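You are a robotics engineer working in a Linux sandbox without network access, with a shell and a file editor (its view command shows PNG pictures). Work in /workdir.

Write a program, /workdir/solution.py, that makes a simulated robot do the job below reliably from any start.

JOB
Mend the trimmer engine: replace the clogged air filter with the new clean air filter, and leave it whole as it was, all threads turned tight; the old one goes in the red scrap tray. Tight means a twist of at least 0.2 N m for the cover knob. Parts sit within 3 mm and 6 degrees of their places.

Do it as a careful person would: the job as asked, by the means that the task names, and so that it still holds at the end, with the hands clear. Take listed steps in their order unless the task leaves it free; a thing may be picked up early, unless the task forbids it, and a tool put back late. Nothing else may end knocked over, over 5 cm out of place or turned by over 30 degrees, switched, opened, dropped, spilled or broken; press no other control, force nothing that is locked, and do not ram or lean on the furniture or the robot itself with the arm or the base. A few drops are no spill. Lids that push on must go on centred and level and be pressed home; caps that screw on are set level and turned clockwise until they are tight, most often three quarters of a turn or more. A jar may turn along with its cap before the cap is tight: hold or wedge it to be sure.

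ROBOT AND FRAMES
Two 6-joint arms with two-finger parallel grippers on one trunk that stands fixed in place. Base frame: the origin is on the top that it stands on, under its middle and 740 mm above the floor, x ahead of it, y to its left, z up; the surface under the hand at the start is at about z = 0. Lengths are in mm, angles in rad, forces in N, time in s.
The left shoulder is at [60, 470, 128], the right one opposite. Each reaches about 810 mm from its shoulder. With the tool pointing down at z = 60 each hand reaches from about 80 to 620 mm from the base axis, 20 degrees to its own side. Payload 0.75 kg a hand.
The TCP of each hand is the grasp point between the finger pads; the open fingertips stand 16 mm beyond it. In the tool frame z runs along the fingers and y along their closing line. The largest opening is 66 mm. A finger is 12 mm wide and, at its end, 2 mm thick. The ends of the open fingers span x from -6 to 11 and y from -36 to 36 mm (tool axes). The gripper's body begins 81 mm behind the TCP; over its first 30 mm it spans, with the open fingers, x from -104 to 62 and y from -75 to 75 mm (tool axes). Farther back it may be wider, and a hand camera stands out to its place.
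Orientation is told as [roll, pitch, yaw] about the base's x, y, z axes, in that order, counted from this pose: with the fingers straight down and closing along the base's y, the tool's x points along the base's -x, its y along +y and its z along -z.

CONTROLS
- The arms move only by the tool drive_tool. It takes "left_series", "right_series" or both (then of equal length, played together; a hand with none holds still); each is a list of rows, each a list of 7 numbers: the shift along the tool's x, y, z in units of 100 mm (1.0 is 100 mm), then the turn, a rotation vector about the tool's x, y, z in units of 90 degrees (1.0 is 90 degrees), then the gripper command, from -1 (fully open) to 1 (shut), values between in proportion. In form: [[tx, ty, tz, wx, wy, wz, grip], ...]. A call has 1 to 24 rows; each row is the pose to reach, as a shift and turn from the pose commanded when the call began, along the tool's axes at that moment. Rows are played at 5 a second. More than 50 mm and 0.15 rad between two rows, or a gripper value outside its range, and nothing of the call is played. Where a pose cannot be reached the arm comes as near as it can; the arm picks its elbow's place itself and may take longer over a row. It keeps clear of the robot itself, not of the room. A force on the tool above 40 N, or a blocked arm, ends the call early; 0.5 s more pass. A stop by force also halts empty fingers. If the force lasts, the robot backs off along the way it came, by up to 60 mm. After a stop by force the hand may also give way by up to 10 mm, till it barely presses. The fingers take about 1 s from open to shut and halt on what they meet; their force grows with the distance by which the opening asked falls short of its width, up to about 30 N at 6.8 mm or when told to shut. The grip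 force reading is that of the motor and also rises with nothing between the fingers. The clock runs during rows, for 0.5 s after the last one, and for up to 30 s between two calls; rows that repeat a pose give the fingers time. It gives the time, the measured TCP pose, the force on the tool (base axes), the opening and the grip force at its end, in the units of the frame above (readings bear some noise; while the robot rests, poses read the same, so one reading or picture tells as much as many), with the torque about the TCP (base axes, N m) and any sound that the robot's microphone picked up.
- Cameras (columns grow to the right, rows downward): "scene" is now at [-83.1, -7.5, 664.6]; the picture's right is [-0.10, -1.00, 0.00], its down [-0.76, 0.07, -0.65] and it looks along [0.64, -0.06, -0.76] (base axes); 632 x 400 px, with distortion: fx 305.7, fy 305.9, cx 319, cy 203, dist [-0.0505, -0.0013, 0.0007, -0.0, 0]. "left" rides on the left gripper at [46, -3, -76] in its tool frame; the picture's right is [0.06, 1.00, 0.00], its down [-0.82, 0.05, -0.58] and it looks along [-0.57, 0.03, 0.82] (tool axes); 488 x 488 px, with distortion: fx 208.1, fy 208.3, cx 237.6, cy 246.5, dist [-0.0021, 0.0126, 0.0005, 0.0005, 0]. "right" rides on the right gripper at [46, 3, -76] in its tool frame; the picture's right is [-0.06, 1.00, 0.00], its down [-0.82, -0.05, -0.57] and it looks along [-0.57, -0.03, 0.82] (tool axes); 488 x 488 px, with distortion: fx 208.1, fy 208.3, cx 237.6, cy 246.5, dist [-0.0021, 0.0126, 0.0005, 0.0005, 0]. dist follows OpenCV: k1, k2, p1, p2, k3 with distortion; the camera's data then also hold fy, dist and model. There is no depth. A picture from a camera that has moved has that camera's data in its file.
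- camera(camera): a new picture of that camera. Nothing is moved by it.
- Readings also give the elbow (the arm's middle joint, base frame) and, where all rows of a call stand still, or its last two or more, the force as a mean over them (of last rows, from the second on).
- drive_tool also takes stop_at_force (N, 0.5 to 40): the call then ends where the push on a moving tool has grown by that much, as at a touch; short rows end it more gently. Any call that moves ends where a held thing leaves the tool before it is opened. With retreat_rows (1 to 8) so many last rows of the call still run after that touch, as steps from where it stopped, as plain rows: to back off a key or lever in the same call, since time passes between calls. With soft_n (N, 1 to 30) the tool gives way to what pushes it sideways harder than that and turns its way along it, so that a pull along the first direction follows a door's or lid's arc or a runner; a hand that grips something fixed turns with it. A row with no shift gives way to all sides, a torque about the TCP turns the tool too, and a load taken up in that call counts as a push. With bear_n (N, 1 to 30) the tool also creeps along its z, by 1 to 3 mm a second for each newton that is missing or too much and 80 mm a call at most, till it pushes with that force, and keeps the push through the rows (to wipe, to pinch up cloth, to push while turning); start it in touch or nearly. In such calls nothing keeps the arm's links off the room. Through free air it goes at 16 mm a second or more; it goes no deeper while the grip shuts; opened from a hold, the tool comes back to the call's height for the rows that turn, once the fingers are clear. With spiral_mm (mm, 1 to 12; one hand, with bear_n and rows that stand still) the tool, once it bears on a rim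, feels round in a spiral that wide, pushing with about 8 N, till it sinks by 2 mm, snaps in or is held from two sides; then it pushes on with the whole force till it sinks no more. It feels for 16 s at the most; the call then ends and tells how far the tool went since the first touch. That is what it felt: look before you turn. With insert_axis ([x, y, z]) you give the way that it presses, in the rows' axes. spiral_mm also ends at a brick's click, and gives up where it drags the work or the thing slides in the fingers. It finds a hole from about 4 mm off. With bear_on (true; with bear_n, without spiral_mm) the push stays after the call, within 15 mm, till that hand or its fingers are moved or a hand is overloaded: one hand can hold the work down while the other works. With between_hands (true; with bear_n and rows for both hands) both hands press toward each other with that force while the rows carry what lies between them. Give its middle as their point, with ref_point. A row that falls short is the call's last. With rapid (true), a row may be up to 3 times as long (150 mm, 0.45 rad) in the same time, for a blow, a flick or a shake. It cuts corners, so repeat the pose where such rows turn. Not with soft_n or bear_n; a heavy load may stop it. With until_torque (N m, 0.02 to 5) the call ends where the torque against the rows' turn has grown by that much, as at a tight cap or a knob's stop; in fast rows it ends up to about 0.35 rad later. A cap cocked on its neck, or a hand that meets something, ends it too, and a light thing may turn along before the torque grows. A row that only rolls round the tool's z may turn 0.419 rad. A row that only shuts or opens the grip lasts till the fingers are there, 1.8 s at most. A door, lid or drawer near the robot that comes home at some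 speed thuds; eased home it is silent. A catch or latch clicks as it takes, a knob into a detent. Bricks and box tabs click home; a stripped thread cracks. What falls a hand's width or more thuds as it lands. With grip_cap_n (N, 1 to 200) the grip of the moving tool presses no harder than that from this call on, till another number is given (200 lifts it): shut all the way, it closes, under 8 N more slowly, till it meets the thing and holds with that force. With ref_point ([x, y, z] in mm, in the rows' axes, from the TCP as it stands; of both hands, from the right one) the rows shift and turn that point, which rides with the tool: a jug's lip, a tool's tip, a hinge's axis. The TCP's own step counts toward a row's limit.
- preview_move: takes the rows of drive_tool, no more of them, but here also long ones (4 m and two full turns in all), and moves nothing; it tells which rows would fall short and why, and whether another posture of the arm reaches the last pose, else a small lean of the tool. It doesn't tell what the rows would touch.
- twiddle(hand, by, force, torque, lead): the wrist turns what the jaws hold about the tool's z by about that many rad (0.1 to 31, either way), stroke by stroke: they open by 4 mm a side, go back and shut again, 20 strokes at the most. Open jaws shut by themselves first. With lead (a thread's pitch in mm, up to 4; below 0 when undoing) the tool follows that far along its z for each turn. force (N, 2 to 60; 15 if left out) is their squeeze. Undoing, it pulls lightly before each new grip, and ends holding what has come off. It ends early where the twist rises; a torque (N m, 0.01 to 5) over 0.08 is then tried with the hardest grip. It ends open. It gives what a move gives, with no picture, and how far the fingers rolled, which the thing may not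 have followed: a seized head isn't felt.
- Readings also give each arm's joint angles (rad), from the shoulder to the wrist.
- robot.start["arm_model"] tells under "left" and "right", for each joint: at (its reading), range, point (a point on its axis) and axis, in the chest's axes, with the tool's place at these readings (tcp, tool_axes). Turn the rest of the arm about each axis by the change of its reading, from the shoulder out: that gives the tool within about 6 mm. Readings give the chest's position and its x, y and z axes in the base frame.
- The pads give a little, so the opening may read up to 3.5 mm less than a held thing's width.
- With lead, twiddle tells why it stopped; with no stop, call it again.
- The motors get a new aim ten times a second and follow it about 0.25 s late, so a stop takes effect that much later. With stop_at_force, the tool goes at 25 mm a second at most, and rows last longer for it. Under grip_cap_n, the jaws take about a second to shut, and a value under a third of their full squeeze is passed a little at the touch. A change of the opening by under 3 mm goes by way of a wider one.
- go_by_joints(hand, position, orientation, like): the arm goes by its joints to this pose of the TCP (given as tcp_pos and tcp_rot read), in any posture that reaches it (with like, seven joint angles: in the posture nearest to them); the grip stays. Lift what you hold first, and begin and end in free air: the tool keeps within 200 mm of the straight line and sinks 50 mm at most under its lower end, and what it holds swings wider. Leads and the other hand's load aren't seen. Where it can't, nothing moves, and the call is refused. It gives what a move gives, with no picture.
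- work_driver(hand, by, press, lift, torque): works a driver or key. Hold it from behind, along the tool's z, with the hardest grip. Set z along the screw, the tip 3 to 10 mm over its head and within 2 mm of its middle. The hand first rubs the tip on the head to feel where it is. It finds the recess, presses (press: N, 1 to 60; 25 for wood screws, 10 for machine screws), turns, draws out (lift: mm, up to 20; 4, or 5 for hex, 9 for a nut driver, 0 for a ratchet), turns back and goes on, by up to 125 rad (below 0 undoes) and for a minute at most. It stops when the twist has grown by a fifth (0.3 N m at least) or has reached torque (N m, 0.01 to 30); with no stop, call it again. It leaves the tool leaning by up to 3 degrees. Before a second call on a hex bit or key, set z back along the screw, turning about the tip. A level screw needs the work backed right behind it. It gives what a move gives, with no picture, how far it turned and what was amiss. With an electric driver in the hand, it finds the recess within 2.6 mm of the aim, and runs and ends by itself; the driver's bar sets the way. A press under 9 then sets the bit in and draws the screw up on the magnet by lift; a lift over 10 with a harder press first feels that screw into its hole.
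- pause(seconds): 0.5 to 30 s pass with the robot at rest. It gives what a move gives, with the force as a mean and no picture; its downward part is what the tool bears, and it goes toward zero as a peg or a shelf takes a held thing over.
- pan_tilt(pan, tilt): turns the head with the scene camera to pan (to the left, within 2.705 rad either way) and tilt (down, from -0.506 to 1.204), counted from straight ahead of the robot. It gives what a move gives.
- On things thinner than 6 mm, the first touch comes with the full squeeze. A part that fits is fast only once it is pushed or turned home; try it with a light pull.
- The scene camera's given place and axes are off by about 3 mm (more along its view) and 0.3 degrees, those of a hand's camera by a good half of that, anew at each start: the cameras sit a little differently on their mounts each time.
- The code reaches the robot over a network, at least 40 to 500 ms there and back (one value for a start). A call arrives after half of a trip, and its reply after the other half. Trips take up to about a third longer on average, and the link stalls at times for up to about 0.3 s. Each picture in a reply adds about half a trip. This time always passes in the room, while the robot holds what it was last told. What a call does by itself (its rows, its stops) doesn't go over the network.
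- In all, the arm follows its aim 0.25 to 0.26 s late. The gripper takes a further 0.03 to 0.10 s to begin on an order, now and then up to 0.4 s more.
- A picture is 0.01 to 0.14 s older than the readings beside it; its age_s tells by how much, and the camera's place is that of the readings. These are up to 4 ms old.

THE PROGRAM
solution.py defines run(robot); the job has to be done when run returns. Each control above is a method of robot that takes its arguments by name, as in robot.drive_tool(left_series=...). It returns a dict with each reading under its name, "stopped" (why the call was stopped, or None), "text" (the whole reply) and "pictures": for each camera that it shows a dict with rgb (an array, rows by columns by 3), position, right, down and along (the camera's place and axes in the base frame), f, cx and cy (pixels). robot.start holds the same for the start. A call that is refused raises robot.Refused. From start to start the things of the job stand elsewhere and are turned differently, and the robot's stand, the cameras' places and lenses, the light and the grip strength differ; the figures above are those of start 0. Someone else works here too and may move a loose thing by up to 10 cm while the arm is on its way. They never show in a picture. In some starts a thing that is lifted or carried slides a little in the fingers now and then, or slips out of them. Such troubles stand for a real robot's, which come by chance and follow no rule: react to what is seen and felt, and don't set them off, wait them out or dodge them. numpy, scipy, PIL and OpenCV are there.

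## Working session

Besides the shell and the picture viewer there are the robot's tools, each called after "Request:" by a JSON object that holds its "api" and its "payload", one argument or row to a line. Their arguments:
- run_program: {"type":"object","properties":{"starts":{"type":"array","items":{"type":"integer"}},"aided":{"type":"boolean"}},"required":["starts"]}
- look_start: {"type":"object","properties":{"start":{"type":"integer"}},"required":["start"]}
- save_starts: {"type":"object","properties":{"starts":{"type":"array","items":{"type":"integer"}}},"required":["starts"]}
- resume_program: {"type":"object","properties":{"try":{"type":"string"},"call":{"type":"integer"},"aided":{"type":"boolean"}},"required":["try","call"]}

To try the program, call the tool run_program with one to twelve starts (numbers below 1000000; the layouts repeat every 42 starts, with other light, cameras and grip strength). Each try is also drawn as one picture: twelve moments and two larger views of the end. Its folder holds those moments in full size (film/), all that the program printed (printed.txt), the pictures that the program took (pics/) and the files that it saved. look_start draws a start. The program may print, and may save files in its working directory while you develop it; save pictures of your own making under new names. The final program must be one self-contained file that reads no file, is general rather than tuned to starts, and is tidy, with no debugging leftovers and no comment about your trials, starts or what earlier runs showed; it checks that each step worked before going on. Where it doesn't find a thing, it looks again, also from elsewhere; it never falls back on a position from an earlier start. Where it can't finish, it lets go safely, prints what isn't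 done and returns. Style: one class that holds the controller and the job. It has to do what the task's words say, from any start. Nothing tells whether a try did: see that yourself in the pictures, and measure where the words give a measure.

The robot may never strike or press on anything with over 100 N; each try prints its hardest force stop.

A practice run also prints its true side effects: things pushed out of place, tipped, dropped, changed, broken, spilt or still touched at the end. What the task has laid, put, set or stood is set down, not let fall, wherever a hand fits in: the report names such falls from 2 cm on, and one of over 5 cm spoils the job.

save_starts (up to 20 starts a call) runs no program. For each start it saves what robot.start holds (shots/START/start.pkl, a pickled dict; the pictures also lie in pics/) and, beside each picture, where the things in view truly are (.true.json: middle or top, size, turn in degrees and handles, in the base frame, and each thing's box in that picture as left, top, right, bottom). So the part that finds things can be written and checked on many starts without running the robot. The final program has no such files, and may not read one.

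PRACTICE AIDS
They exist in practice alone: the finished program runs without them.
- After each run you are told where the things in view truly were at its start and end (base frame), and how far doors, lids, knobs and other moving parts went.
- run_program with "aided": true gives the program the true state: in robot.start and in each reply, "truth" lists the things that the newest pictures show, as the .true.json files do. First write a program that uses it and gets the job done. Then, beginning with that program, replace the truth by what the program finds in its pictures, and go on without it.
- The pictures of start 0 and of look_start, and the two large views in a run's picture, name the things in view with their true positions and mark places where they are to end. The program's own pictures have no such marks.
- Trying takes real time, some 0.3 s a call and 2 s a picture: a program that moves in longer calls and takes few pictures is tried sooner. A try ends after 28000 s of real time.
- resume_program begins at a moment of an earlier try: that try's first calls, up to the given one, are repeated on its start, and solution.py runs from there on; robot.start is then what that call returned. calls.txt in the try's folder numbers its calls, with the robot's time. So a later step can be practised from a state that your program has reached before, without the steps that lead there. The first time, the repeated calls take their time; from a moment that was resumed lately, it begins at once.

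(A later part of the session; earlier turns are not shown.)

```bash
cd /workdir; cat dev.py; echo ------; cat model1.py; echo ------; cat kin.py; echo -----; cat base.py; echo -----; cat data0.py
```

```text
from vis1 import *; import pickle,glob,json
from mont import mont
R0=np.diag([-1.,1.,-1.])
def rpy(r,p,y): return Rotation.from_euler('xyz',[r,p,y]).as_matrix()@R0
def draw(c,shape,T,s=2,mask=None,im=None):
    if im is None: im=cv2.resize(c['rgb'][...,::-1],None,fx=s,fy=s,interpolation=cv2.INTER_CUBIC)
    i,X,uv,n=sight(c,shape,T,mask)
    if len(i)==0: return im
    off,g=steps_across(c['rgb'].astype(np.float32),uv,n,3)
    good=((np.abs(off)<1)&(g>6)).any(1)
    for p,k in zip(uv,good): cv2.circle(im,tuple(((p+.5)*s*8-4).astype(int)),int(8*1.3),(0,200,0) if k else (255,0,255),-1,cv2.LINE_AA,3)
    return im
def mount(side):
    s=1 if side=='left' else -1
    return pose(Rotation.from_matrix(np.array([[0.0597*s,0.9982,0],[-.8167,.0489*s,-.575],[-.574,.0344*s,.8181]]).T).as_matrix(),(46.4,-2.9*s,-76.5))
def bundle(V,build,par,prior,sigs=(3,3,2,2,2,1.3,1.3,1.3,.9,.9,.7,.7,.7),pcov=None):
    keys=list(par); P0=dict(par); par=dict(par); pr=np.array([prior.get(k,4) for k in keys])
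    for sg in sigs:
        S=np.diag(1/pr**2); b=-S@np.array([par[k]-P0[k] for k in keys]); keep=[]; Ms={}
        for c in V:
            if c['state'] not in Ms: Ms[c['state']]=[build(par,c['state'])]+[build({**par,k:par[k]+.002},c['state']) for k in keys]
            sh=Ms[c['state']][0]; T=c['T']; eye=inverse(T)[:3,3]
            i,X,uv,n=sight(c,sh,T,c['mask']); off,g=steps_across(c['rgb'].astype(np.float32),uv,n,int(2*sg+2))
            J=np.stack([np.sum((project(c,carry(T@nudge(e),X))-uv)*n,1)/e.max() for e in np.diag([.1]*3+[1e-3]*3)],1)
            Jp=np.stack([np.sum((project(c,carry(T,outline(m[0][i],eye)[0]))-uv)*n,1)/.002 if len(m[0])==len(sh[0]) else np.zeros(len(i)) for m in Ms[c['state']][1:]],1)
            w0=g**2/(g**2+10**2); w=w0*np.exp(-off**2/(2*sg*sg)); w/=w.sum(1,keepdims=True)+.15; ws=w.sum(1)[:,None]; r=(w*off).sum(1)
            A=J.T@(J*ws); jr=J.T@r
            if 'cov' in c: Pi=np.linalg.inv(c['cov']); A=A+Pi; jr=jr-Pi@twist_of(inverse(c['T0'])@T)
            else: A=A+np.diag([.01]*3+[400]*3)
            Bm=J.T@(Jp*ws); Ai=np.linalg.inv(A)
            S=S+Jp.T@(Jp*ws)-Bm.T@Ai@Bm; b=b+Jp.T@r-Bm.T@Ai@jr; keep.append((Ai,Bm,jr)); c['s']=(w0*np.exp(-off**2/2)).max(1).mean()
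        d=np.linalg.solve(S,b)*1.25
        for k,x in zip(keys,d): par[k]+=x
        for c,(Ai,Bm,jr) in zip(V,keep): c['T']=c['T']@nudge(Ai@(jr*1.25-Bm@d))
    sd=np.sqrt(np.diag(np.linalg.inv(S)))
    print(' '.join(f'{k}={par[k]:.1f}({s:.1f})' for k,s in zip(keys,sd))); print('support',np.mean([c['s'] for c in V]).round(3),np.sort([c['s'] for c in V])[:8].round(2))
    return {k:float(v) for k,v in par.items()}
------
from dev import *
PAR=dict(lx0=70.7,lx1=118.3,ly0=-16.5,ly1=3.4,lz=184.0, sx0=58,sx1=132,sy0=-28.6,sy1=70,sz0=164,sz=183.8,sr=7,
 cx=101,cy=-65,cz=66,cz0=50,cr=16.5, hy=-42.2,hz=136,hr=6.8, px0=-37,px1=143,py0=-64,py1=75,pz=6,
 tx0=-35.8,tx1=141,ty0=-66.4,ty1=79.8,tz0=4,tz=54,tr=18, ky=5.6,kz=92.7,kr=39.7, ax=-64.6,ar=13.6,
 ox=30.4,oy=47.6,oz=138,orr=1.5,oz0=111, vx=30,vy=47,ct=165,rx=20.1,ry=36.3,rz=176,sd=3)
Z=150
def engine(p,state):
    globals().update(p)
    q=[(lx0,ly0,lz),(lx1,ly0,lz),(lx1,ly1,lz),(lx0,ly1,lz)]
    it=[mark(q[i],q[(i+1)%4],EZ) for i in range(4)]
    it+=[block((sx0,sy0,sz0),(sx1,sy1,sz),sr,axes=(0,1))]; bx=[((sx0+2.5,sy0+2.5,sz0+2.5),(sx1-2.5,sy1-2.5,sz-2.5)),((sx0+2,sy0,110),(sx1,sy1+6,sz0-1))]
    it+=[rim((cx,cy,cz),cr,EZ),rim((cx,cy,cz0),cr,-EZ),rod((cx,cy,cz0),(cx,cy,cz),cr)]; bx+=[((cx-cr*.7,cy-cr*.7,30),(cx+cr*.7,cy+cr*.7,cz-.5))]
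    it+=[rod((126,hy,hz),(164,hy,hz),hr)]
    it+=[block((px0,py0,0),(px1,py1,pz),step=8,axes=(0,1),bottom=False)]
    it+=[block((tx0,ty0,tz0),(tx1,ty1,tz),tr,step=6,axes=(0,1))]
    bx+=[((tx0+1,ty0+1,tz0+tr),(tx1-1,ty1-1,tz-tr)),((tx0+6,ty0+6,pz+1),(tx1-6,ty1-6,tz-6))]
    it+=[rod((20,ky,kz),(115,ky,kz),kr,5)]; bx+=[((-25,ky-kr*.7,kz-kr*.7),(160,ky+kr*.7,kz+kr*.7)),((-25,ky-kr*.95,kz-kr*.25),(160,ky+kr*.95,kz+kr*.25)),((125,ky-52,kz-25),(160,ky+52,kz+25))]
    it+=[rod((ax,ky,kz),(ax+17,ky,kz),ar),rim((ax,ky,kz),ar,-EX,20)]; bx+=[((ax+.5,ky-ar*.7,kz-ar*.7),(-20,ky+ar*.7,kz+ar*.7)),((-40,ky-22,kz-20),(-20,ky+22,kz+20))]
    h=block((-ox,-oy,oz0),(ox,oy,oz),orr,axes=(0,1)); bx+=[((-ox+.8,-oy+.8,oz0+.8),(ox-.8,oy-.8,oz-.8))]
    if state in('knob','cover'):
        it+=[h[h[:,2]<125],block((-vx,-vy,138),(vx,vy,ct),crease=True,step=4),block((-rx,-ry,ct),(rx,ry,rz),crease=True,step=4,axes=(0,1),bottom=False)]
        bx+=[((-vx,-vy,138),(vx,vy,ct)),((-rx,-ry,160),(rx,ry,rz))]
        if state=='knob': bx+=[((-15,-15,176),(15,15,196))]
    else:
        it+=[h,rod((0,0,162),(0,0,186),sd)]
        if state=='filter': bx+=[((-23,-38,138),(23,38,160.5))]
    e=np.vstack(it); e[:,2]-=Z
    return e,np.array(bx,float)-[0,0,Z]
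FP=dict(ax=8.58,az=15.25,bx=-1.58,bz=16.39,cx=-13.67,px=4.35,pz=-6,qx=-5.77,rx=15.33,sx=22.29,dx=0,dy=0,dz=0)
def fingers(p,st):
    w,side=st; it=[]; k=1 if side=='left' else -1
    for s in(1,-1):
        o=np.array([p['dx']*s*k,s*w/2+p['dy']*k,p['dz']*s*k])
        A=o+(p['ax'],0,p['az']); B=o+(p['bx'],0,p['bz']); Pp=o+(p['px'],0,p['pz'])
        for a,b,st in ((A,B,2),(B,o+(p['cx'],0,-55),3.3),(Pp,o+(p['qx'],0,-58),3.3),(Pp,o+(p['rx'],0,-47),3.3),(A,o+(p['sx'],0,-42),4)): it.append(mark(a,b,-s*EY,st))
    return np.vstack(it),np.zeros((0,2,3))
def finger_mask(c,M,width,held=None):
    m=np.zeros(c['rgb'].shape[:2],np.uint8); Ti=inverse(M)
    for s in (1,-1):
        a,b,d=project(c,carry(Ti,[(10,s*(width/2-1.5),17),(-3,s*(width/2-2),17),(10,s*(width/2+20),17)]))
        h=(d-a)/np.linalg.norm(d-a); v=np.array([-h[1],h[0]])*s
        cv2.fillPoly(m,[np.int32([a,b,b+300*v+75*h,b+300*v+400*h,a+400*h+55*v])],1)
    if held is not None:
        lo,hi=held; X=[(x,y,z) for x in(lo[0],hi[0]) for y in(lo[1],hi[1]) for z in(lo[2],hi[2])]
        cv2.fillConvexPoly(m,cv2.convexHull(np.int32(project(c,carry(Ti,X)))),1)
    return m
FCOV=np.diag([3,3,3,.003,.003,.003])**2
def fit_mount(c,side,w,par=None):
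    T0=inverse(mount(side)); sh=fingers(par or FP,(w,side))
    return max((fit_edges(c,sh,T0,FCOV,start=T0@nudge(np.r_[np.array([-.57,0,.82])*k*3,0,0,0]),widths=(4,3,2,1.3,.8)) for k in range(-2,3)),key=lambda r:r[1])
------
import numpy as np,pickle,json,glob
from scipy.spatial.transform import Rotation as Rot
from base import rpy
IDX=[0,1,3,4,5,6]
class Kin:
    def __init__(s,m,chest):
        s.at=np.array(m['at'])[IDX]; s.pt=np.array(m['point'])[IDX]+chest; ax=np.array(m['axis'])[IDX]; s.ax=ax/np.linalg.norm(ax,axis=1)[:,None]
        s.tcp=np.array(m['tcp'])+chest; s.R=Rot.from_matrix(np.array(m['tool_axes']).T).as_matrix(); s.range=np.array(m['range'])[IDX]
    def fk(s,q,full=False):
        R=np.eye(3); t=np.zeros(3); A=[];P=[]
        for i in range(6):
            A.append(R@s.ax[i]); P.append(R@s.pt[i]+t)
            r=Rot.from_rotvec(s.ax[i]*(q[i]-s.at[i])).as_matrix()
            t=R@(s.pt[i]-r@s.pt[i])+t; R=R@r
        if full: return R@s.tcp+t,R@s.R,np.array(A),np.array(P)
        return R@s.tcp+t,R@s.R
def truth(s):
    T={}
    for c in ['left','right','scene']:
        for t in json.load(open(f'shots/{s}/pics/000_{c}.true.json'))['things']: T[t['name']]=t
    return T
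if __name__=='__main__':
    d=pickle.load(open('shots/6/start.pkl','rb'))
    k=Kin(d['arm_model']['left'],np.array([0,0,128.]))
    print(k.fk(np.zeros(6),True))
    for n,a,o in pickle.load(open('runs/011_start6/log.pkl','rb')):
        if n=='drive_tool':
            p,R=k.fk(np.array(o['left_joint angles'])[IDX])
            print((p-o['left_tcp_pos']).round(1),np.degrees(Rot.from_matrix(R@rpy(*o['left_tcp_rot']).T).as_rotvec()).round(2),o['left_joint angles'],[l[:150] for l in o['text'].split('\n') if not l.startswith(('right','chest','head','left','time'))])
    print([(s,*[int(np.hypot(truth(s)['cover knob']['centre'][0]-60,truth(s)['cover knob']['centre'][1]-y)) for y in (470,-470)]) for s in range(42)])
-----
import numpy as np, pickle, cv2
from scipy.spatial.transform import Rotation as Rot
R0=np.diag([-1.,1.,-1.])
def rpy(r,p,y): return Rot.from_euler('xyz',[r,p,y]).as_matrix()@R0
class B:
    def __init__(s,robot):
        s.r=robot; s.last=dict(robot.start); s.grip={'left':-1,'right':-1}; s.log=[]; s.n=0
    def call(s,name,**k):
        out=getattr(s.r,name)(**k)
        s.n+=1
        s.last.update({a:b for a,b in out.items()})
        s.log.append((name,k,{a:b for a,b in out.items()}))
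        return out
    def pose(s,h): return np.array(s.last[h+'_tcp_pos'],float), rpy(*s.last[h+'_tcp_rot'])
    def rel(s,h,dp,dR=np.zeros(3),grip=None,step=30,astep=0.12,hold=0,**k):
        p,R=s.pose(h)
        if grip is not None: s.grip[h]=grip
        d=R.T@np.asarray(dp,float); w=R.T@np.asarray(dR,float)
        n=int(max(1,np.ceil(np.linalg.norm(d)/step),np.ceil(np.linalg.norm(w)/astep)))
        rows=[[*(d*(i+1)/n/100),*(w*(i+1)/n/(np.pi/2)),s.grip[h]] for i in range(n)]
        rows+= [rows[-1]]*hold
        rows=[[float(x) for x in r] for r in rows]
        return s.call('drive_tool',**{h+'_series':rows},**k)
    def go(s,h,pt,Rt,it=1,**k):
        for i in range(it):
            p,R=s.pose(h)
            out=s.rel(h,np.asarray(pt)-p,Rot.from_matrix(Rt@R.T).as_rotvec(),**k)
            p,R=s.pose(h)
            print(' go',h,np.round(pt,1),'err',np.round(p-pt,1),np.round(np.degrees(Rot.from_matrix(R@Rt.T).as_rotvec()),2),'F',out[h+'_wrist_force'],out['stopped'],'t',out['time'])
        return out
    def save(s): pickle.dump(s.log,open('log.pkl','wb'))
    def show(s,o,h='left',tag=''):
        print('>>',tag,'t',o['time'],'p',o[h+'_tcp_pos'],'F',o[h+'_wrist_force'],'M',o[h+'_moment'],'w',o[h+'_width'],o[h+'_gripper_force'],'q7',o[h+'_joint angles'][6],o['stopped'] or '',[l for l in o['text'].split('\n') if not l.startswith(('right','chest','head','left','time'))] or '')
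    def pic(s,c='left',names=('knob','trimmer')):
        o=s.call('camera',camera=c)
        if 'truth' in o: print('   truth',[(t['name'][-6:],t.get('centre'),t['yaw'],t.get('tilt')) for t in o['truth'] if any(n in t['name'] for n in names)])
        return o
    def roll(s,a,dz=0,h='left',step=0.4,**k):
        n=int(np.ceil(abs(a)/step))
        rows=[[0,0,dz*(i+1)/n/100,0,0,a*(i+1)/n/(np.pi/2),s.grip[h]] for i in range(n)]
        return s.call('drive_tool',**{h+'_series':rows},**k)
-----
from model0 import *; import glob
from base import rpy
def items(run):
    log=pickle.load(open(f'runs/{run}/log.pkl','rb')); last=None; out=[]
    fs=[f for f in sorted(glob.glob(f'runs/{run}/pics/*.png'))]
    for n,k,o in log:
        if 'time' in o: last=o
        if n=='camera' and k['camera']!='scene' and last is not None:
            c=dict(o['pictures'][k['camera']]); c['side']=k['camera']; c['q']=np.array(last[c['side']+'_joint angles'])[[0,1,3,4,5,6]]; c['w']=last[c['side']+'_width']
            c['tool']=pose(rpy(*last[c['side']+'_tcp_rot']),last[c['side']+'_tcp_pos']); c['F']=last[c['side']+'_wrist_force']; c['M']=last[c['side']+'_moment']
            c['truth']={t['name']:t for t in o.get('truth',[])}; c['run']=run; c['i']=len(out); out.append(c)
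    return out
```

```bash
cd /workdir; cat exp4.py; echo -----; cat ba2.py; echo -----; cat mont.py; echo ----; cat tab.py; python3 tab.py; cat shots/0/pics/000_scene.true.json | head -80
```

```text
def run(robot):
    b=B(robot)
    T={t['name']:t for t in robot.start['truth']}
    K=np.array(T['cover knob']['centre']); K[2]=0; yaw=np.radians(T['cover knob']['yaw']+90)
    rng=np.random.default_rng(1)
    def go(p,R,h='left'):
        for i in range(3):
            p0,Rn=b.pose(h); w=Rot.from_matrix(R@Rn.T).as_rotvec(); k=min(1,2.6/max(np.linalg.norm(w),1e-6))
            b.rel(h,(p-p0)*k,w*k,astep=0.14)
            if k==1: break
    try:
        b.go('right',[200,-450,325],rpy(0,0,0))
        b.go('left',[250,400,325],rpy(0,0,0))
        b.call('pan_tilt',pan=0,tilt=1.0); b.pic('scene',())
        go(K+[0,30,270],rpy(0,0,yaw)); b.pic()
        for d in ([0,0,-25],[0,0,25],[15,10,0],[-15,-10,0],[-15,-10,0],[15,10,0],[0,0,-25],[-10,15,0],[10,-15,0],[3,2,0],[-3,-2,0],[-3,-2,0],[3,2,0]):
            b.rel('left',d); b.pic()
        for d in ([.1,0,0],[-.1,0,0],[-.1,0,0],[.1,0,0],[0,.1,0],[0,-.1,0],[0,-.1,0],[0,.1,0]):
            b.rel('left',[0,0,0],d); b.pic()
        for a in (0.8,0.8,0.8,-0.8,-1.6,-0.8,-0.8,1.6):
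            b.roll(a); b.pic()
        for az,r,z,tilt in ((1.57,120,260,0),(1.57,200,200,0),(1.57,230,120,0),(1.57,200,80,0),(2.2,220,100,0),(2.4,200,250,0),(1.0,220,250,0),(1.0,230,110,0),(1.57,300,120,0),(1.57,200,320,.4),(1.57,200,200,.3),(1.57,100,260,0)):
            a=az+yaw; d=np.array([np.cos(a),np.sin(a),0]); R=rpy(0,-tilt,a-np.pi)
            p=K+d*r+[0,0,z]
            if z>240: b.rel('left',[0,0,max(0,250-b.pose('left')[0][2])])
            go(p,R); b.pic()
    finally:
        b.save()
-----
from data0 import *; from mont import mont
V=pickle.load(open('V.pkl','rb'))
import os
par=dict(PAR); keys=list(par); Z=pose(p=(0,0,150))
def shifted(p,state):
    m,bx=engine(p,state); return [m[0]-[0,0,150]]+m[1:],[(np.array(a)-[0,0,150],np.array(b)-[0,0,150]) for a,b in bx]
prior=np.array([0.01 if k in('oz',) else 4 for k in keys])
for sg in (3,3,2,2,2,1.3,1.3,1.3,.9,.9,.7,.7,.7):
    S=np.diag(1/prior**2); b=-S@np.array([par[k]-PAR[k] for k in keys]); keep=[]
    Ms={s:[shifted(par,s)]+[shifted({**par,k:par[k]+.1},s) for k in keys] for s in('knob','cover','filter','bare')}
    for c in V:
        m,bx=Ms[c['state']][0]; T=c['T']; eye=inv(T)[:3,3]
        i,X,uv,n,off,g=measure(c,c['rgb'].astype(np.float32),m,bx,T,int(2*sg+2),c['mask'])
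        J=np.stack([np.sum((project(c,app(T@delta(e),X))-uv)*n,1)/e.max() for e in np.diag([.1]*3+[1e-3]*3)],1)
        Jp=np.stack([np.sum((project(c,app(T,contour(mm,eye)[0][i]))-uv)*n,1)/.1 for mm,_ in Ms[c['state']][1:]],1)
        w0=g**2/(g**2+12**2); w=w0*np.exp(-off**2/(2*sg*sg)); w/=w.sum(1,keepdims=True)+.15; ws=w.sum(1)[:,None]; r=(w*off).sum(1)
        A=J.T@(J*ws)+np.diag([.01]*3+[400]*3); Bm=J.T@(Jp*ws); Ai=np.linalg.inv(A)
        S=S+Jp.T@(Jp*ws)-Bm.T@Ai@Bm; b=b+Jp.T@r-Bm.T@Ai@J.T@r; keep.append((Ai,Bm,J.T@r)); c['s']=(w0*np.exp(-off**2/2)).max(1).mean()
    d=np.linalg.solve(S,b)*1.3
    for k,x in zip(keys,d): par[k]+=x
    for c,(Ai,Bm,jr) in zip(V,keep): c['T']=c['T']@delta(Ai@(jr*1.3-Bm@d))
    print(sg,round(np.mean([c['s'] for c in V]),3),end='; ')
sd=np.sqrt(np.diag(np.linalg.inv(S)))
print(); print(' '.join(f'{k}={par[k]:.1f}({s:.1f})' for k,s in zip(keys,sd))); print([round(float(c['s']),2) for c in V])
pickle.dump(par,open('par.pkl','wb')); pickle.dump(V,open('V2.pkl','wb'))
ims=[]
for j in (1,3,6,10,34,36,37,43):
    c=V[j]; im=draw(c,*shifted(par,c['state']),c['T'],2,c['mask']); e=cv2.morphologyEx(cv2.resize(c['mask'],None,fx=2,fy=2),cv2.MORPH_GRADIENT,np.ones((2,2)))>0; im[e]=(255,255,0); ims.append(im[20:640,60:760])
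cv2.imwrite('v/a.png',mont(ims,3,0.9))
-----
import sys,cv2,numpy as np
def mont(files,cols,scale=1.0,labels=None,crop=None):
    ims=[]
    for i,f in enumerate(files):
        im=cv2.imread(f) if isinstance(f,str) else f
        if crop: im=im[crop[1]:crop[3],crop[0]:crop[2]]
        im=cv2.resize(im,None,fx=scale,fy=scale,interpolation=cv2.INTER_AREA if scale<1 else cv2.INTER_CUBIC)
        if labels: cv2.putText(im,str(labels[i]),(4,16),0,0.55,(255,0,255),2)
        ims.append(im)
    h=max(i.shape[0] for i in ims); w=max(i.shape[1] for i in ims)
    rows=(len(ims)+cols-1)//cols
    out=np.zeros((rows*h,cols*w,3),np.uint8)
    for i,im in enumerate(ims): out[i//cols*h:i//cols*h+im.shape[0],i%cols*w:i%cols*w+im.shape[1]]=im
    return out
if __name__=='__main__':
    out,cols,scale=sys.argv[1],int(sys.argv[2]),float(sys.argv[3])
    fs=sys.argv[4:]
    cv2.imwrite(out,mont(fs,cols,scale,[f.split('/')[-1][:-4] for f in fs]))
----
import json,pickle,numpy as np
for s in range(44):
    T={}
    for c in ['left','right','scene']:
        for t in json.load(open(f'shots/{s}/pics/000_{c}.true.json'))['things']: T[t['name']]=t
    d=pickle.load(open(f'shots/{s}/start.pkl','rb'))
    def f(n):
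        if n not in T: return '   ---   '
        t=T[n]; return '%4d %4d %3d y%4d'%(*t['centre'],t['yaw'])
    print(s,'E',f('trimmer engine'),'|K',f('cover knob'),'|F',f('clean air filter'),'|B',f('blue spares tray'),'|R',f('red scrap tray'),'|L',f('engine leaflet'), [n for n in T if n not in ('trimmer engine','cover knob','clean air filter','blue spares tray','red scrap tray','engine leaflet','filter cover','scrap tray')])
for s in range(44):
    d=pickle.load(open(f'shots/{s}/start.pkl','rb'))
    print(s,d['left_tcp_pos'],d['right_tcp_pos'],d['head pan, tilt'],d['chest position'],d['pictures']['scene']['position'],d['pictures']['scene']['f'],d['pictures']['left']['f'],d['pictures']['left']['rgb'].shape,d['pictures']['scene']['rgb'].shape,d['arm_model']['left']['point'][1])
0 E  261    4  99 y-102 |K  274   56 186 y-102 |F  385  313  15 y -69 |B  385  313   6 y -69 |R  259 -286   6 y -83 |L  529 -269 133 y -90 []
1 E  277   93  99 y -67 |K  257  142 186 y -67 |F  497  242  11 y  21 |B  345  345   6 y -77 |R  354 -212   6 y-120 |L    ---    []
2 E  178   41  99 y -74 |K  165   92 186 y -74 |F  407  223  11 y 127 |B  278  365   6 y -88 |R  251 -228   6 y -81 |L  510 -218 133 y -95 []
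3 E  261   45  99 y -71 |K  246   96 186 y -71 |F  241  352  15 y  65 |B  262  326   6 y -96 |R  311 -262   6 y-107 |L  549 -316 133 y -85 []
4 E  323   33  99 y-116 |K  348   80 186 y-116 |F  354  305  15 y-148 |B  354  319   6 y-104 |R  340 -250   6 y-110 |L  563 -339 133 y -88 []
5 E  207   21  99 y -58 |K  180   67 186 y -58 |F  375  326  15 y -46 |B  394  334   6 y -93 |R  324 -268   6 y -68 |L  547 -302 133 y -91 []
6 E  241  -30  99 y -97 |K  249   22 186 y -97 |F  386  321  15 y -95 |B  386  321   6 y -95 |R  278 -266   6 y -78 |L  519 -203 133 y -90 []
7 E  256   10  99 y-131 |K  293   48 186 y-131 |F  352  304  15 y  47 |B  376  289   6 y-102 |R  248 -259   6 y -98 |L  530 -239 133 y -87 []
8 E  251   36  99 y -50 |K  218   77 186 y -50 |F  210  244  11 y  85 |B  406  382   6 y-100 |R  283 -227   6 y -76 |L  548 -241 133 y -99 []
9 E  217   38  99 y -64 |K  195   86 186 y -64 |F  324  217  11 y  94 |B  259  389   6 y -95 |R  200 -215   6 y-111 |L  494 -273 133 y -92 []
10 E  238   57  99 y -94 |K  244  109 186 y -94 |F  288  294  15 y-151 |B  299  316   6 y -56 |R  269 -266   6 y -74 |L  541 -248 133 y -89 []
11 E  227   85  99 y -63 |K  204  134 186 y -63 |F  279  371  15 y  18 |B  244  387   6 y -90 |R  331 -236   6 y-122 |L    ---    []
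12 E  333  101  99 y -38 |K  292  135 186 y -38 |F  306  302  15 y -84 |B  333  353   6 y -84 |R  213 -195   6 y -71 |L  502 -273 133 y -85 []
13 E  307   38  99 y-157 |K  356   57 186 y-157 |F  319  258  15 y 115 |B  297  274   6 y-118 |R  287 -257   6 y-103 |L  540 -335 133 y -85 []
14 E  157    5  99 y -93 |K  162   57 186 y -93 |F  318   88  11 y  52 |B  330  244   6 y -79 |R  205 -291   6 y -72 |L  512 -353 133 y -96 []
15 E  293   14  99 y -77 |K  283   66 186 y -77 |F  236  206  11 y -67 |B  269  329   6 y -65 |R  326 -237   6 y-115 |L  567 -322 133 y -90 []
16 E  175  -18  99 y -78 |K  166   34 186 y -78 |F  252  244  15 y-172 |B  288  254   6 y -67 |R  221 -319   6 y -71 |L  488 -344 133 y -88 []
17 E  198   32  99 y-104 |K  213   83 186 y-104 |F  377  159  11 y  56 |B  352  335   6 y -96 |R  332 -211   6 y -82 |L  607 -271 133 y -86 []
18 E  300   24  99 y -92 |K  304   77 186 y -92 |F  296  204  11 y -19 |B  332  375   6 y -58 |R  261 -247   6 y -78 |L  525 -271 133 y -92 []
19 E  215   10  99 y-131 |K  251   49 186 y-131 |F  341  345  15 y-143 |B  333  312   6 y -64 |R  266 -266   6 y -90 |L  556 -205 133 y -97 []
20 E  213   52  99 y-105 |K  229  103 186 y-105 |F  293  329  15 y  40 |B  312  339   6 y -77 |R  271 -208   6 y-103 |L  537 -272 133 y -95 []
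21 E  237   38  99 y-101 |K  250   89 186 y-101 |F  387  335  15 y  56 |B  408  332   6 y -81 |R  315 -233   6 y -76 |L  560 -283 133 y -95 []
22 E  258   32  99 y -82 |K  253   85 186 y -82 |F  247  302  15 y -90 |B  287  292   6 y -56 |R  221 -227   6 y-101 |L  506 -288 133 y -93 []
23 E  208    9  99 y -84 |K  204   62 186 y -84 |F  396  310  15 y-149 |B  373  323   6 y-126 |R  318 -243   6 y -76 |L  555 -313 133 y -94 []
24 E  183   78  99 y -94 |K  189  130 186 y -94 |F  280  304  15 y-163 |B  247  316   6 y -85 |R  228 -178   6 y-102 |L  506 -283 133 y -85 []
25 E  158   -6  99 y -90 |K  159   47 186 y -90 |F  302  153  11 y-111 |B  280  319   6 y -73 |R  215 -233   6 y -98 |L  491 -242 133 y -83 []
26 E  247  -39  99 y-102 |K  260   13 186 y-102 |F  280  211  15 y -58 |B  279  251   6 y -56 |R  199 -314   6 y -61 |L  489 -275 133 y -84 []
27 E  181   54  99 y -72 |K  167  105 186 y -72 |F  256  319  15 y -24 |B  275  349   6 y -78 |R  200 -244   6 y-113 |L  484 -249 133 y -93 []
28 E  236   81  99 y -85 |K  233  134 186 y -85 |F  347  336  15 y -71 |B  347  336   6 y -71 |R  206 -181   6 y -86 |L  529 -224 133 y -91 []
29 E  199   57  99 y-102 |K  212  108 186 y-102 |F  349  286  15 y-126 |B  326  312   6 y -82 |R  272 -299   6 y -83 |L  518 -328 133 y -94 []
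30 E  211   48  99 y-133 |K  248   86 186 y-133 |F  251  363  15 y 100 |B  270  338   6 y -73 |R  274 -265   6 y -97 |L  566 -286 133 y -95 []
31 E  202  -35  99 y -56 |K  174   10 186 y -56 |F  393  -71  11 y 176 |B  285  263   6 y -75 |R  266 -345   6 y-114 |L  541 -366 133 y -97 ['blue t-shirt']
32 E  219   37  99 y -49 |K  186   79 186 y -49 |F  333  274  15 y  82 |B  323  296   6 y-103 |R  317 -220   6 y-104 |L  556 -248 133 y -90 []
33 E  270   -7  99 y -63 |K  248   41 186 y -63 |F  250  271  15 y 128 |B  245  300   6 y-106 |R  260 -269   6 y-100 |L  477 -390 133 y -89 []
34 E  263  -13  99 y-115 |K  287   35 186 y-115 |F  257  303  15 y-148 |B  237  288   6 y-126 |R  276 -344   6 y-109 |L  509 -288 133 y -87 []
35 E  319  -42  99 y-141 |K  362  -11 186 y-141 |F  388  213  15 y -40 |B  368  214   6 y -58 |R  278 -359   6 y -74 |L  543 -420 133 y -96 ['blue t-shirt']
36 E  328   16  99 y -69 |K  310   67 186 y -69 |F  166   42  11 y 176 |B  320  278   6 y -63 |R  281 -298   6 y -82 |L  509 -379 133 y -89 []
37 E  213   32  99 y -61 |K  189   79 186 y -61 |F  315  390  15 y -90 |B  331  367   6 y -80 |R  303 -234   6 y -70 |L  562 -198 133 y -92 []
38 E  242   27  99 y-147 |K  287   54 186 y-147 |F  354  270  15 y  36 |B  334  290   6 y -80 |R  324 -210   6 y-102 |L  543 -246 133 y -88 []
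39 E  235    9  99 y -76 |K  224   61 186 y -76 |F  380  349  15 y-177 |B  352  338   6 y-106 |R  243 -252   6 y -87 |L  553 -243 133 y -91 []
40 E  318  115  99 y -43 |K  281  153 186 y -43 |F  219  389  15 y  14 |B  245  368   6 y-111 |R    ---    |L  490 -278 133 y -90 []
41 E  325   47  99 y -90 |K  328  100 186 y -90 |F  176  187  11 y 172 |B  350  379   6 y -66 |R  220 -218   6 y -83 |L  525 -258 133 y -91 []
42 E  261    4  99 y-102 |K  274   56 186 y-102 |F  386  312  15 y -69 |B  386  312   6 y -69 |R  259 -286   6 y -83 |L  528 -269 133 y -90 []
43 E  277   93  99 y -67 |K  257  142 186 y -67 |F  497  242  11 y  21 |B  345  345   6 y -77 |R  354 -212   6 y-120 |L    ---    []
0 [305.8, 177.1, 323.0] [278.4, -77.0, 322.5] [-0.098, 0.867] [0.1, -0.0, 128.2] [-83.1  -7.5 664.6] 305.7 208.1 (488, 488, 3) (400, 632, 3) [60.0, 470.0, 0.0]
1 [285.9, 209.2, 355.3] [300.7, -470.1, 325.3] [-0.185, 0.939] [0.1, -0.1, 128.0] [-87.9 -13.5 659.2] 293.7 208.1 (488, 488, 3) (400, 632, 3) [60.0, 470.0, 0.0]
2 [304.2, 180.8, 323.2] [300.6, -469.7, 325.0] [0.073, 1.117] [0.0, -0.2, 128.0] [-98.2   4.5 647.1] 352.5 208.1 (488, 488, 3) (400, 632, 3) [60.0, 470.0, 0.0]
3 [315.3, 274.4, 323.8] [300.7, -469.6, 325.0] [-0.016, 0.881] [-0.1, -0.1, 127.9] [-83.5  -1.2 663.4] 307.5 208.1 (488, 488, 3) (400, 632, 3) [60.0, 470.0, 0.0]
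4 [291.6, 200.0, 323.3] [270.4, -101.0, 322.6] [-0.145, 0.894] [0.0, -0.0, 128.0] [-84.4 -11.1 661.8] 350.7 208.1 (488, 488, 3) (400, 632, 3) [60.0, 470.0, 0.0]
5 [308.1, 174.0, 323.0] [300.8, -470.0, 325.2] [0.086, 1.101] [0.1, 0.1, 128.0] [-97.1   5.4 648.1] 299.2 208.1 (488, 488, 3) (400, 632, 3) [60.0, 470.0, 0.0]
6 [271.2, 98.9, 323.2] [273.8, -92.5, 322.8] [-0.079, 1.019] [-0.2, 0.0, 128.1] [-91.8  -5.4 653.5] 285.6 208.1 (488, 488, 3) (400, 632, 3) [60.0, 470.0, 0.0]
7 [310.6, 168.8, 323.0] [300.6, -470.6, 325.0] [0.072, 0.92] [0.0, -0.0, 127.8] [-85.8   5.3 660.6] 359.3 208.1 (488, 488, 3) (400, 632, 3) [60.0, 470.0, 0.0]
8 [299.8, 187.9, 323.8] [279.5, -73.6, 322.3] [-0.079, 1.012] [-0.1, 0.0, 128.2] [-91.3  -5.5 654. ] 283.8 208.1 (488, 488, 3) (400, 632, 3) [60.0, 470.0, 0.0]
9 [304.0, 180.9, 323.3] [300.6, -469.7, 325.0] [-0.143, 1.138] [0.1, 0.2, 127.9] [-100.2   -8.6  645.7] 280.3 208.1 (488, 488, 3) (400, 632, 3) [60.0, 470.0, 0.0]
10 [296.8, 193.1, 323.8] [300.7, -470.4, 324.9] [0.005, 1.058] [-0.0, -0.2, 127.9] [-9.410e+01  4.000e-01  6.509e+02] 329.1 208.1 (488, 488, 3) (400, 632, 3) [60.0, 470.0, 0.0]
11 [306.8, 342.1, 324.2] [300.8, -469.6, 325.1] [-0.059, 1.052] [0.1, 0.1, 128.0] [-93.8  -3.9 651.2] 352.7 208.1 (488, 488, 3) (400, 632, 3) [60.0, 470.0, 0.0]
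12 [309.5, 282.0, 324.2] [300.3, -470.4, 325.0] [0.08, 0.899] [-0.1, -0.1, 128.0] [-84.6   6.  662.2] 293.5 208.1 (488, 488, 3) (400, 632, 3) [60.0, 470.0, 0.0]
13 [262.1, 121.3, 323.0] [270.9, -99.1, 322.5] [-0.161, 0.981] [-0.1, 0.1, 128.1] [-90.1 -11.4 656.1] 298.3 208.1 (488, 488, 3) (400, 632, 3) [60.0, 470.0, 0.0]
14 [271.4, 98.6, 322.5] [260.3, -124.7, 323.1] [-0.19, 1.119] [0.1, 0.1, 128.0] [-99.3 -11.7 647. ] 334.5 208.1 (488, 488, 3) (400, 632, 3) [60.0, 470.0, 0.0]
15 [256.2, 134.6, 323.2] [300.4, -469.6, 325.4] [-0.002, 0.977] [0.1, -0.1, 128.1] [-8.850e+01 -1.000e-01  6.556e+02] 287.1 208.1 (488, 488, 3) (400, 632, 3) [60.0, 470.0, 0.0]
16 [268.6, 107.0, 322.5] [259.0, -126.3, 323.0] [0.11, 1.045] [0.0, 0.1, 127.9] [-93.6   7.2 651.6] 295.5 208.1 (488, 488, 3) (400, 632, 3) [60.0, 470.0, 0.0]
17 [257.4, 131.3, 322.9] [278.7, -75.3, 322.8] [0.176, 1.119] [-0.1, -0.1, 128.1] [-99.1  10.8 647. ] 321.8 208.1 (488, 488, 3) (400, 632, 3) [60.0, 470.0, 0.0]
18 [264.7, 115.1, 323.2] [266.7, -110.4, 322.7] [0.003, 0.981] [-0.1, -0.1, 128.0] [-8.910e+01  2.000e-01  6.562e+02] 339.0 208.1 (488, 488, 3) (400, 632, 3) [60.0, 470.0, 0.0]
19 [294.7, 195.6, 323.7] [300.7, -470.4, 325.3] [-0.072, 1.175] [0.0, 0.1, 128.2] [-102.4   -4.1  643.5] 319.3 208.1 (488, 488, 3) (400, 632, 3) [60.0, 470.0, 0.0]
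20 [305.8, 285.9, 324.3] [300.5, -470.0, 325.0] [0.148, 1.105] [0.2, 0.1, 128.1] [-97.9   9.3 647.8] 343.9 208.1 (488, 488, 3) (400, 632, 3) [60.0, 470.0, 0.0]
21 [278.8, 217.8, 323.8] [300.7, -470.1, 325.2] [-0.12, 1.136] [0.2, -0.1, 128.1] [-99.9  -7.3 645.9] 333.7 208.1 (488, 488, 3) (400, 632, 3) [60.0, 470.0, 0.0]
22 [270.5, 228.3, 324.0] [300.6, -469.6, 324.9] [0.037, 1.103] [-0.1, 0.0, 128.0] [-97.1   2.2 647.9] 362.5 208.1 (488, 488, 3) (400, 632, 3) [60.0, 470.0, 0.0]
23 [306.7, 176.5, 323.2] [271.3, -98.5, 322.7] [0.033, 1.061] [0.0, 0.2, 128.1] [-94.3   2.1 650.7] 309.6 208.1 (488, 488, 3) (400, 632, 3) [60.0, 470.0, 0.0]
24 [328.1, 378.4, 324.2] [300.7, -470.0, 324.9] [0.03, 1.086] [0.0, 0.2, 128.2] [-96.    1.9 649. ] 350.6 208.1 (488, 488, 3) (400, 632, 3) [60.0, 470.0, 0.0]
25 [258.0, 130.1, 323.4] [266.0, -112.7, 323.0] [-0.311, 1.201] [0.1, 0.2, 128.2] [-106.8  -17.1  642.2] 339.9 208.1 (488, 488, 3) (400, 632, 3) [60.0, 470.0, 0.0]
26 [267.8, 108.9, 322.9] [254.0, -137.6, 323.0] [-0.387, 1.049] [-0.1, -0.2, 128.1] [-98.3 -25.2 651.5] 289.9 208.1 (488, 488, 3) (400, 632, 3) [60.0, 470.0, 0.0]
27 [302.6, 289.3, 323.7] [300.4, -470.6, 325.2] [-0.119, 0.979] [0.0, -0.0, 128.1] [-89.6  -8.3 656.2] 298.0 208.1 (488, 488, 3) (400, 632, 3) [60.0, 470.0, 0.0]
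28 [309.2, 354.8, 324.2] [300.7, -470.1, 325.0] [-0.035, 1.012] [-0.1, 0.0, 127.9] [-91.1  -2.4 653.9] 348.3 208.1 (488, 488, 3) (400, 632, 3) [60.0, 470.0, 0.0]
29 [287.0, 207.3, 354.2] [300.8, -470.6, 325.4] [0.14, 0.944] [0.0, -0.0, 128.2] [-87.6  10.1 658.7] 289.9 208.1 (488, 488, 3) (400, 632, 3) [60.0, 470.0, 0.0]
30 [289.3, 203.3, 323.9] [300.5, -470.0, 325.2] [-0.087, 0.946] [-0.0, 0.1, 128.0] [-87.4  -6.3 658.6] 319.1 208.1 (488, 488, 3) (400, 632, 3) [60.0, 470.0, 0.0]
31 [300.9, 469.9, 324.4] [269.5, -229.4, 324.4] [0.009, 0.988] [-0.0, -0.1, 128.0] [-8.960e+01  6.000e-01  6.556e+02] 282.2 208.1 (488, 488, 3) (400, 632, 3) [60.0, 470.0, 0.0]
32 [287.7, 206.3, 323.3] [300.5, -470.1, 325.1] [-0.199, 0.941] [-0.2, -0.0, 128.0] [-88.2 -14.5 659. ] 282.2 208.1 (488, 488, 3) (400, 632, 3) [60.0, 470.0, 0.0]
33 [254.0, 137.5, 322.9] [272.9, -94.4, 322.6] [-0.056, 0.979] [0.0, -0.0, 128.0] [-89.1  -4.  656.2] 299.1 208.1 (488, 488, 3) (400, 632, 3) [60.0, 470.0, 0.0]
34 [271.6, 96.4, 322.8] [254.7, -135.6, 323.1] [0.026, 0.995] [0.1, -0.1, 127.8] [-90.1   1.8 655.1] 290.8 208.1 (488, 488, 3) (400, 632, 3) [60.0, 470.0, 0.0]
35 [300.3, 469.9, 325.2] [301.4, -184.7, 323.8] [-0.337, 1.019] [-0.1, 0.1, 128.2] [-95.4 -22.6 653.5] 303.3 208.1 (488, 488, 3) (400, 632, 3) [60.0, 470.0, 0.0]
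36 [272.2, 97.1, 322.5] [255.5, -134.6, 323.0] [-0.283, 0.941] [-0.2, -0.0, 128.0] [-89.7 -20.4 659. ] 340.4 208.1 (488, 488, 3) (400, 632, 3) [60.0, 470.0, 0.0]
37 [285.9, 208.0, 323.7] [300.7, -470.5, 325.0] [-0.059, 0.998] [0.1, 0.0, 128.0] [-90.3  -4.2 654.9] 361.6 208.1 (488, 488, 3) (400, 632, 3) [60.0, 470.0, 0.0]
38 [294.5, 196.3, 323.5] [300.7, -469.7, 325.1] [-0.031, 0.972] [-0.0, 0.2, 128.0] [-88.7  -2.1 656.7] 350.7 208.1 (488, 488, 3) (400, 632, 3) [60.0, 470.0, 0.0]
39 [281.2, 214.6, 323.9] [276.7, -83.2, 322.3] [0.028, 1.03] [-0.1, -0.2, 127.9] [-92.3   1.9 652.7] 334.0 208.1 (488, 488, 3) (400, 632, 3) [60.0, 470.0, 0.0]
40 [287.5, 305.0, 362.5] [300.6, -470.3, 324.8] [0.391, 1.026] [-0.1, -0.0, 128.0] [-97.1  25.8 652.9] 317.0 208.1 (488, 488, 3) (400, 632, 3) [60.0, 470.0, 0.0]
41 [281.2, 214.1, 323.6] [300.6, -470.0, 325.2] [0.155, 0.874] [-0.1, 0.1, 128.1] [-84.1  11.9 663.9] 314.5 208.1 (488, 488, 3) (400, 632, 3) [60.0, 470.0, 0.0]
42 [258.6, 127.7, 323.1] [276.5, -83.4, 322.8] [0.044, 0.885] [-0.1, 0.1, 127.8] [-83.8   3.4 663.2] 324.0 208.1 (488, 488, 3) (400, 632, 3) [60.0, 470.0, 0.0]
43 [315.7, 275.2, 324.2] [300.8, -470.2, 325.2] [0.237, 0.965] [-0.0, 0.1, 127.9] [-90.2  16.9 657.2] 330.9 208.1 (488, 488, 3) (400, 632, 3) [60.0, 470.0, 0.0]
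{"time_s": 0.0, "things": [{"name": "trimmer engine", "centre": [261.0, 4.0, 99.0], "size": [234.0, 160.0, 197.0], "yaw": -102.0, "tilt": 0, "foot_top_z": [0.0, 197.0], "box": [244, 205, 353, 303]}, {"name": "clean air filter", "centre": [385.0, 313.0, 15.0], "size": [45.0, 76.0, 22.0], "yaw": -69.0, "tilt": 0, "foot_top_z": [4.0, 26.0], "box": [166, 223, 190, 255]}, {"name": "filter cover", "centre": [274.0, 56.0, 157.0], "size": [60.0, 94.0, 38.0], "yaw": -102.0, "tilt": 0, "foot_top_z": [138.0, 176.0], "box": [249, 213, 290, 261]}, {"name": "cover knob", "centre": [274.0, 56.0, 186.0], "size": [34.0, 34.0, 20.0], "yaw": -102.0, "tilt": 0, "foot_top_z": [176.0, 196.0], "box": [258, 217, 277, 234]}, {"name": "scrap tray", "top": [259.0, -286.0, 4.0], "size": [144.0, 144.0], "yaw": -83.0}, {"name": "blue spares tray", "centre": [385.0, 313.0, 6.0], "size": [150.0, 150.0, 12.0], "yaw": -69.0, "tilt": 0, "foot_top_z": [0.0, 12.0], "box": [145, 209, 213, 274]}, {"name": "red scrap tray", "centre": [259.0, -286.0, 6.0], "size": [150.0, 150.0, 12.0], "yaw": -83.0, "tilt": 0, "foot_top_z": [0.0, 12.0], "box": [380, 232, 461, 298]}, {"name": "engine leaflet", "centre": [529.0, -269.0, 133.0], "size": [420.0, 193.0, 265.0], "yaw": -90.0, "tilt": 0, "foot_top_z": [0.0, 265.0], "box": [313, 91, 478, 213]}]}
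```

View /workdir/start0/pics/000_scene.png

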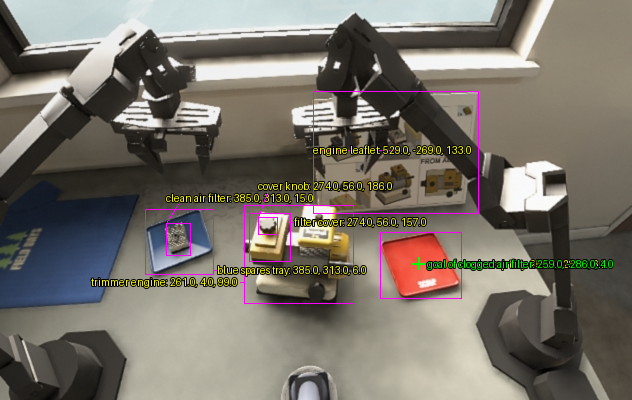

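```bash
cd /workdir; ls runs; ls runs/009_start0/pics runs/010_start0/pics | grep png | tr '\n' ' '; python3 mont.py v/a.png 4 0.8 $(ls runs/009_start0/pics/*left.png | tail -12); python3 mont.py v/b.png 4 0.8 $(ls runs/010_start0/pics/*left.png | tail -12)
```

```text
002_start1
005_start0
006_start0
007_start0
008_start0
009_start0
010_start0
011_start6
012_start10
012_start20
012_start28
012_start39
115_left.png 121_left.png 124_left.png 128_left.png 130_left.png 133_left.png 135_left.png 137_left.png 142_left.png 145_left.png 149_left.png 151_left.png 153_left.png 155_left.png 157_left.png 158_scene.png 159_scene.png 163_right.png 170_left.png 173_left.png 176_left.png 181_left.png 184_left.png 187_left.png 191_left.png 194_left.png 196_left.png 198_left.png 200_left.png 202_left.png 204_left.png 207_left.png 209_left.png 210_scene.png 
```

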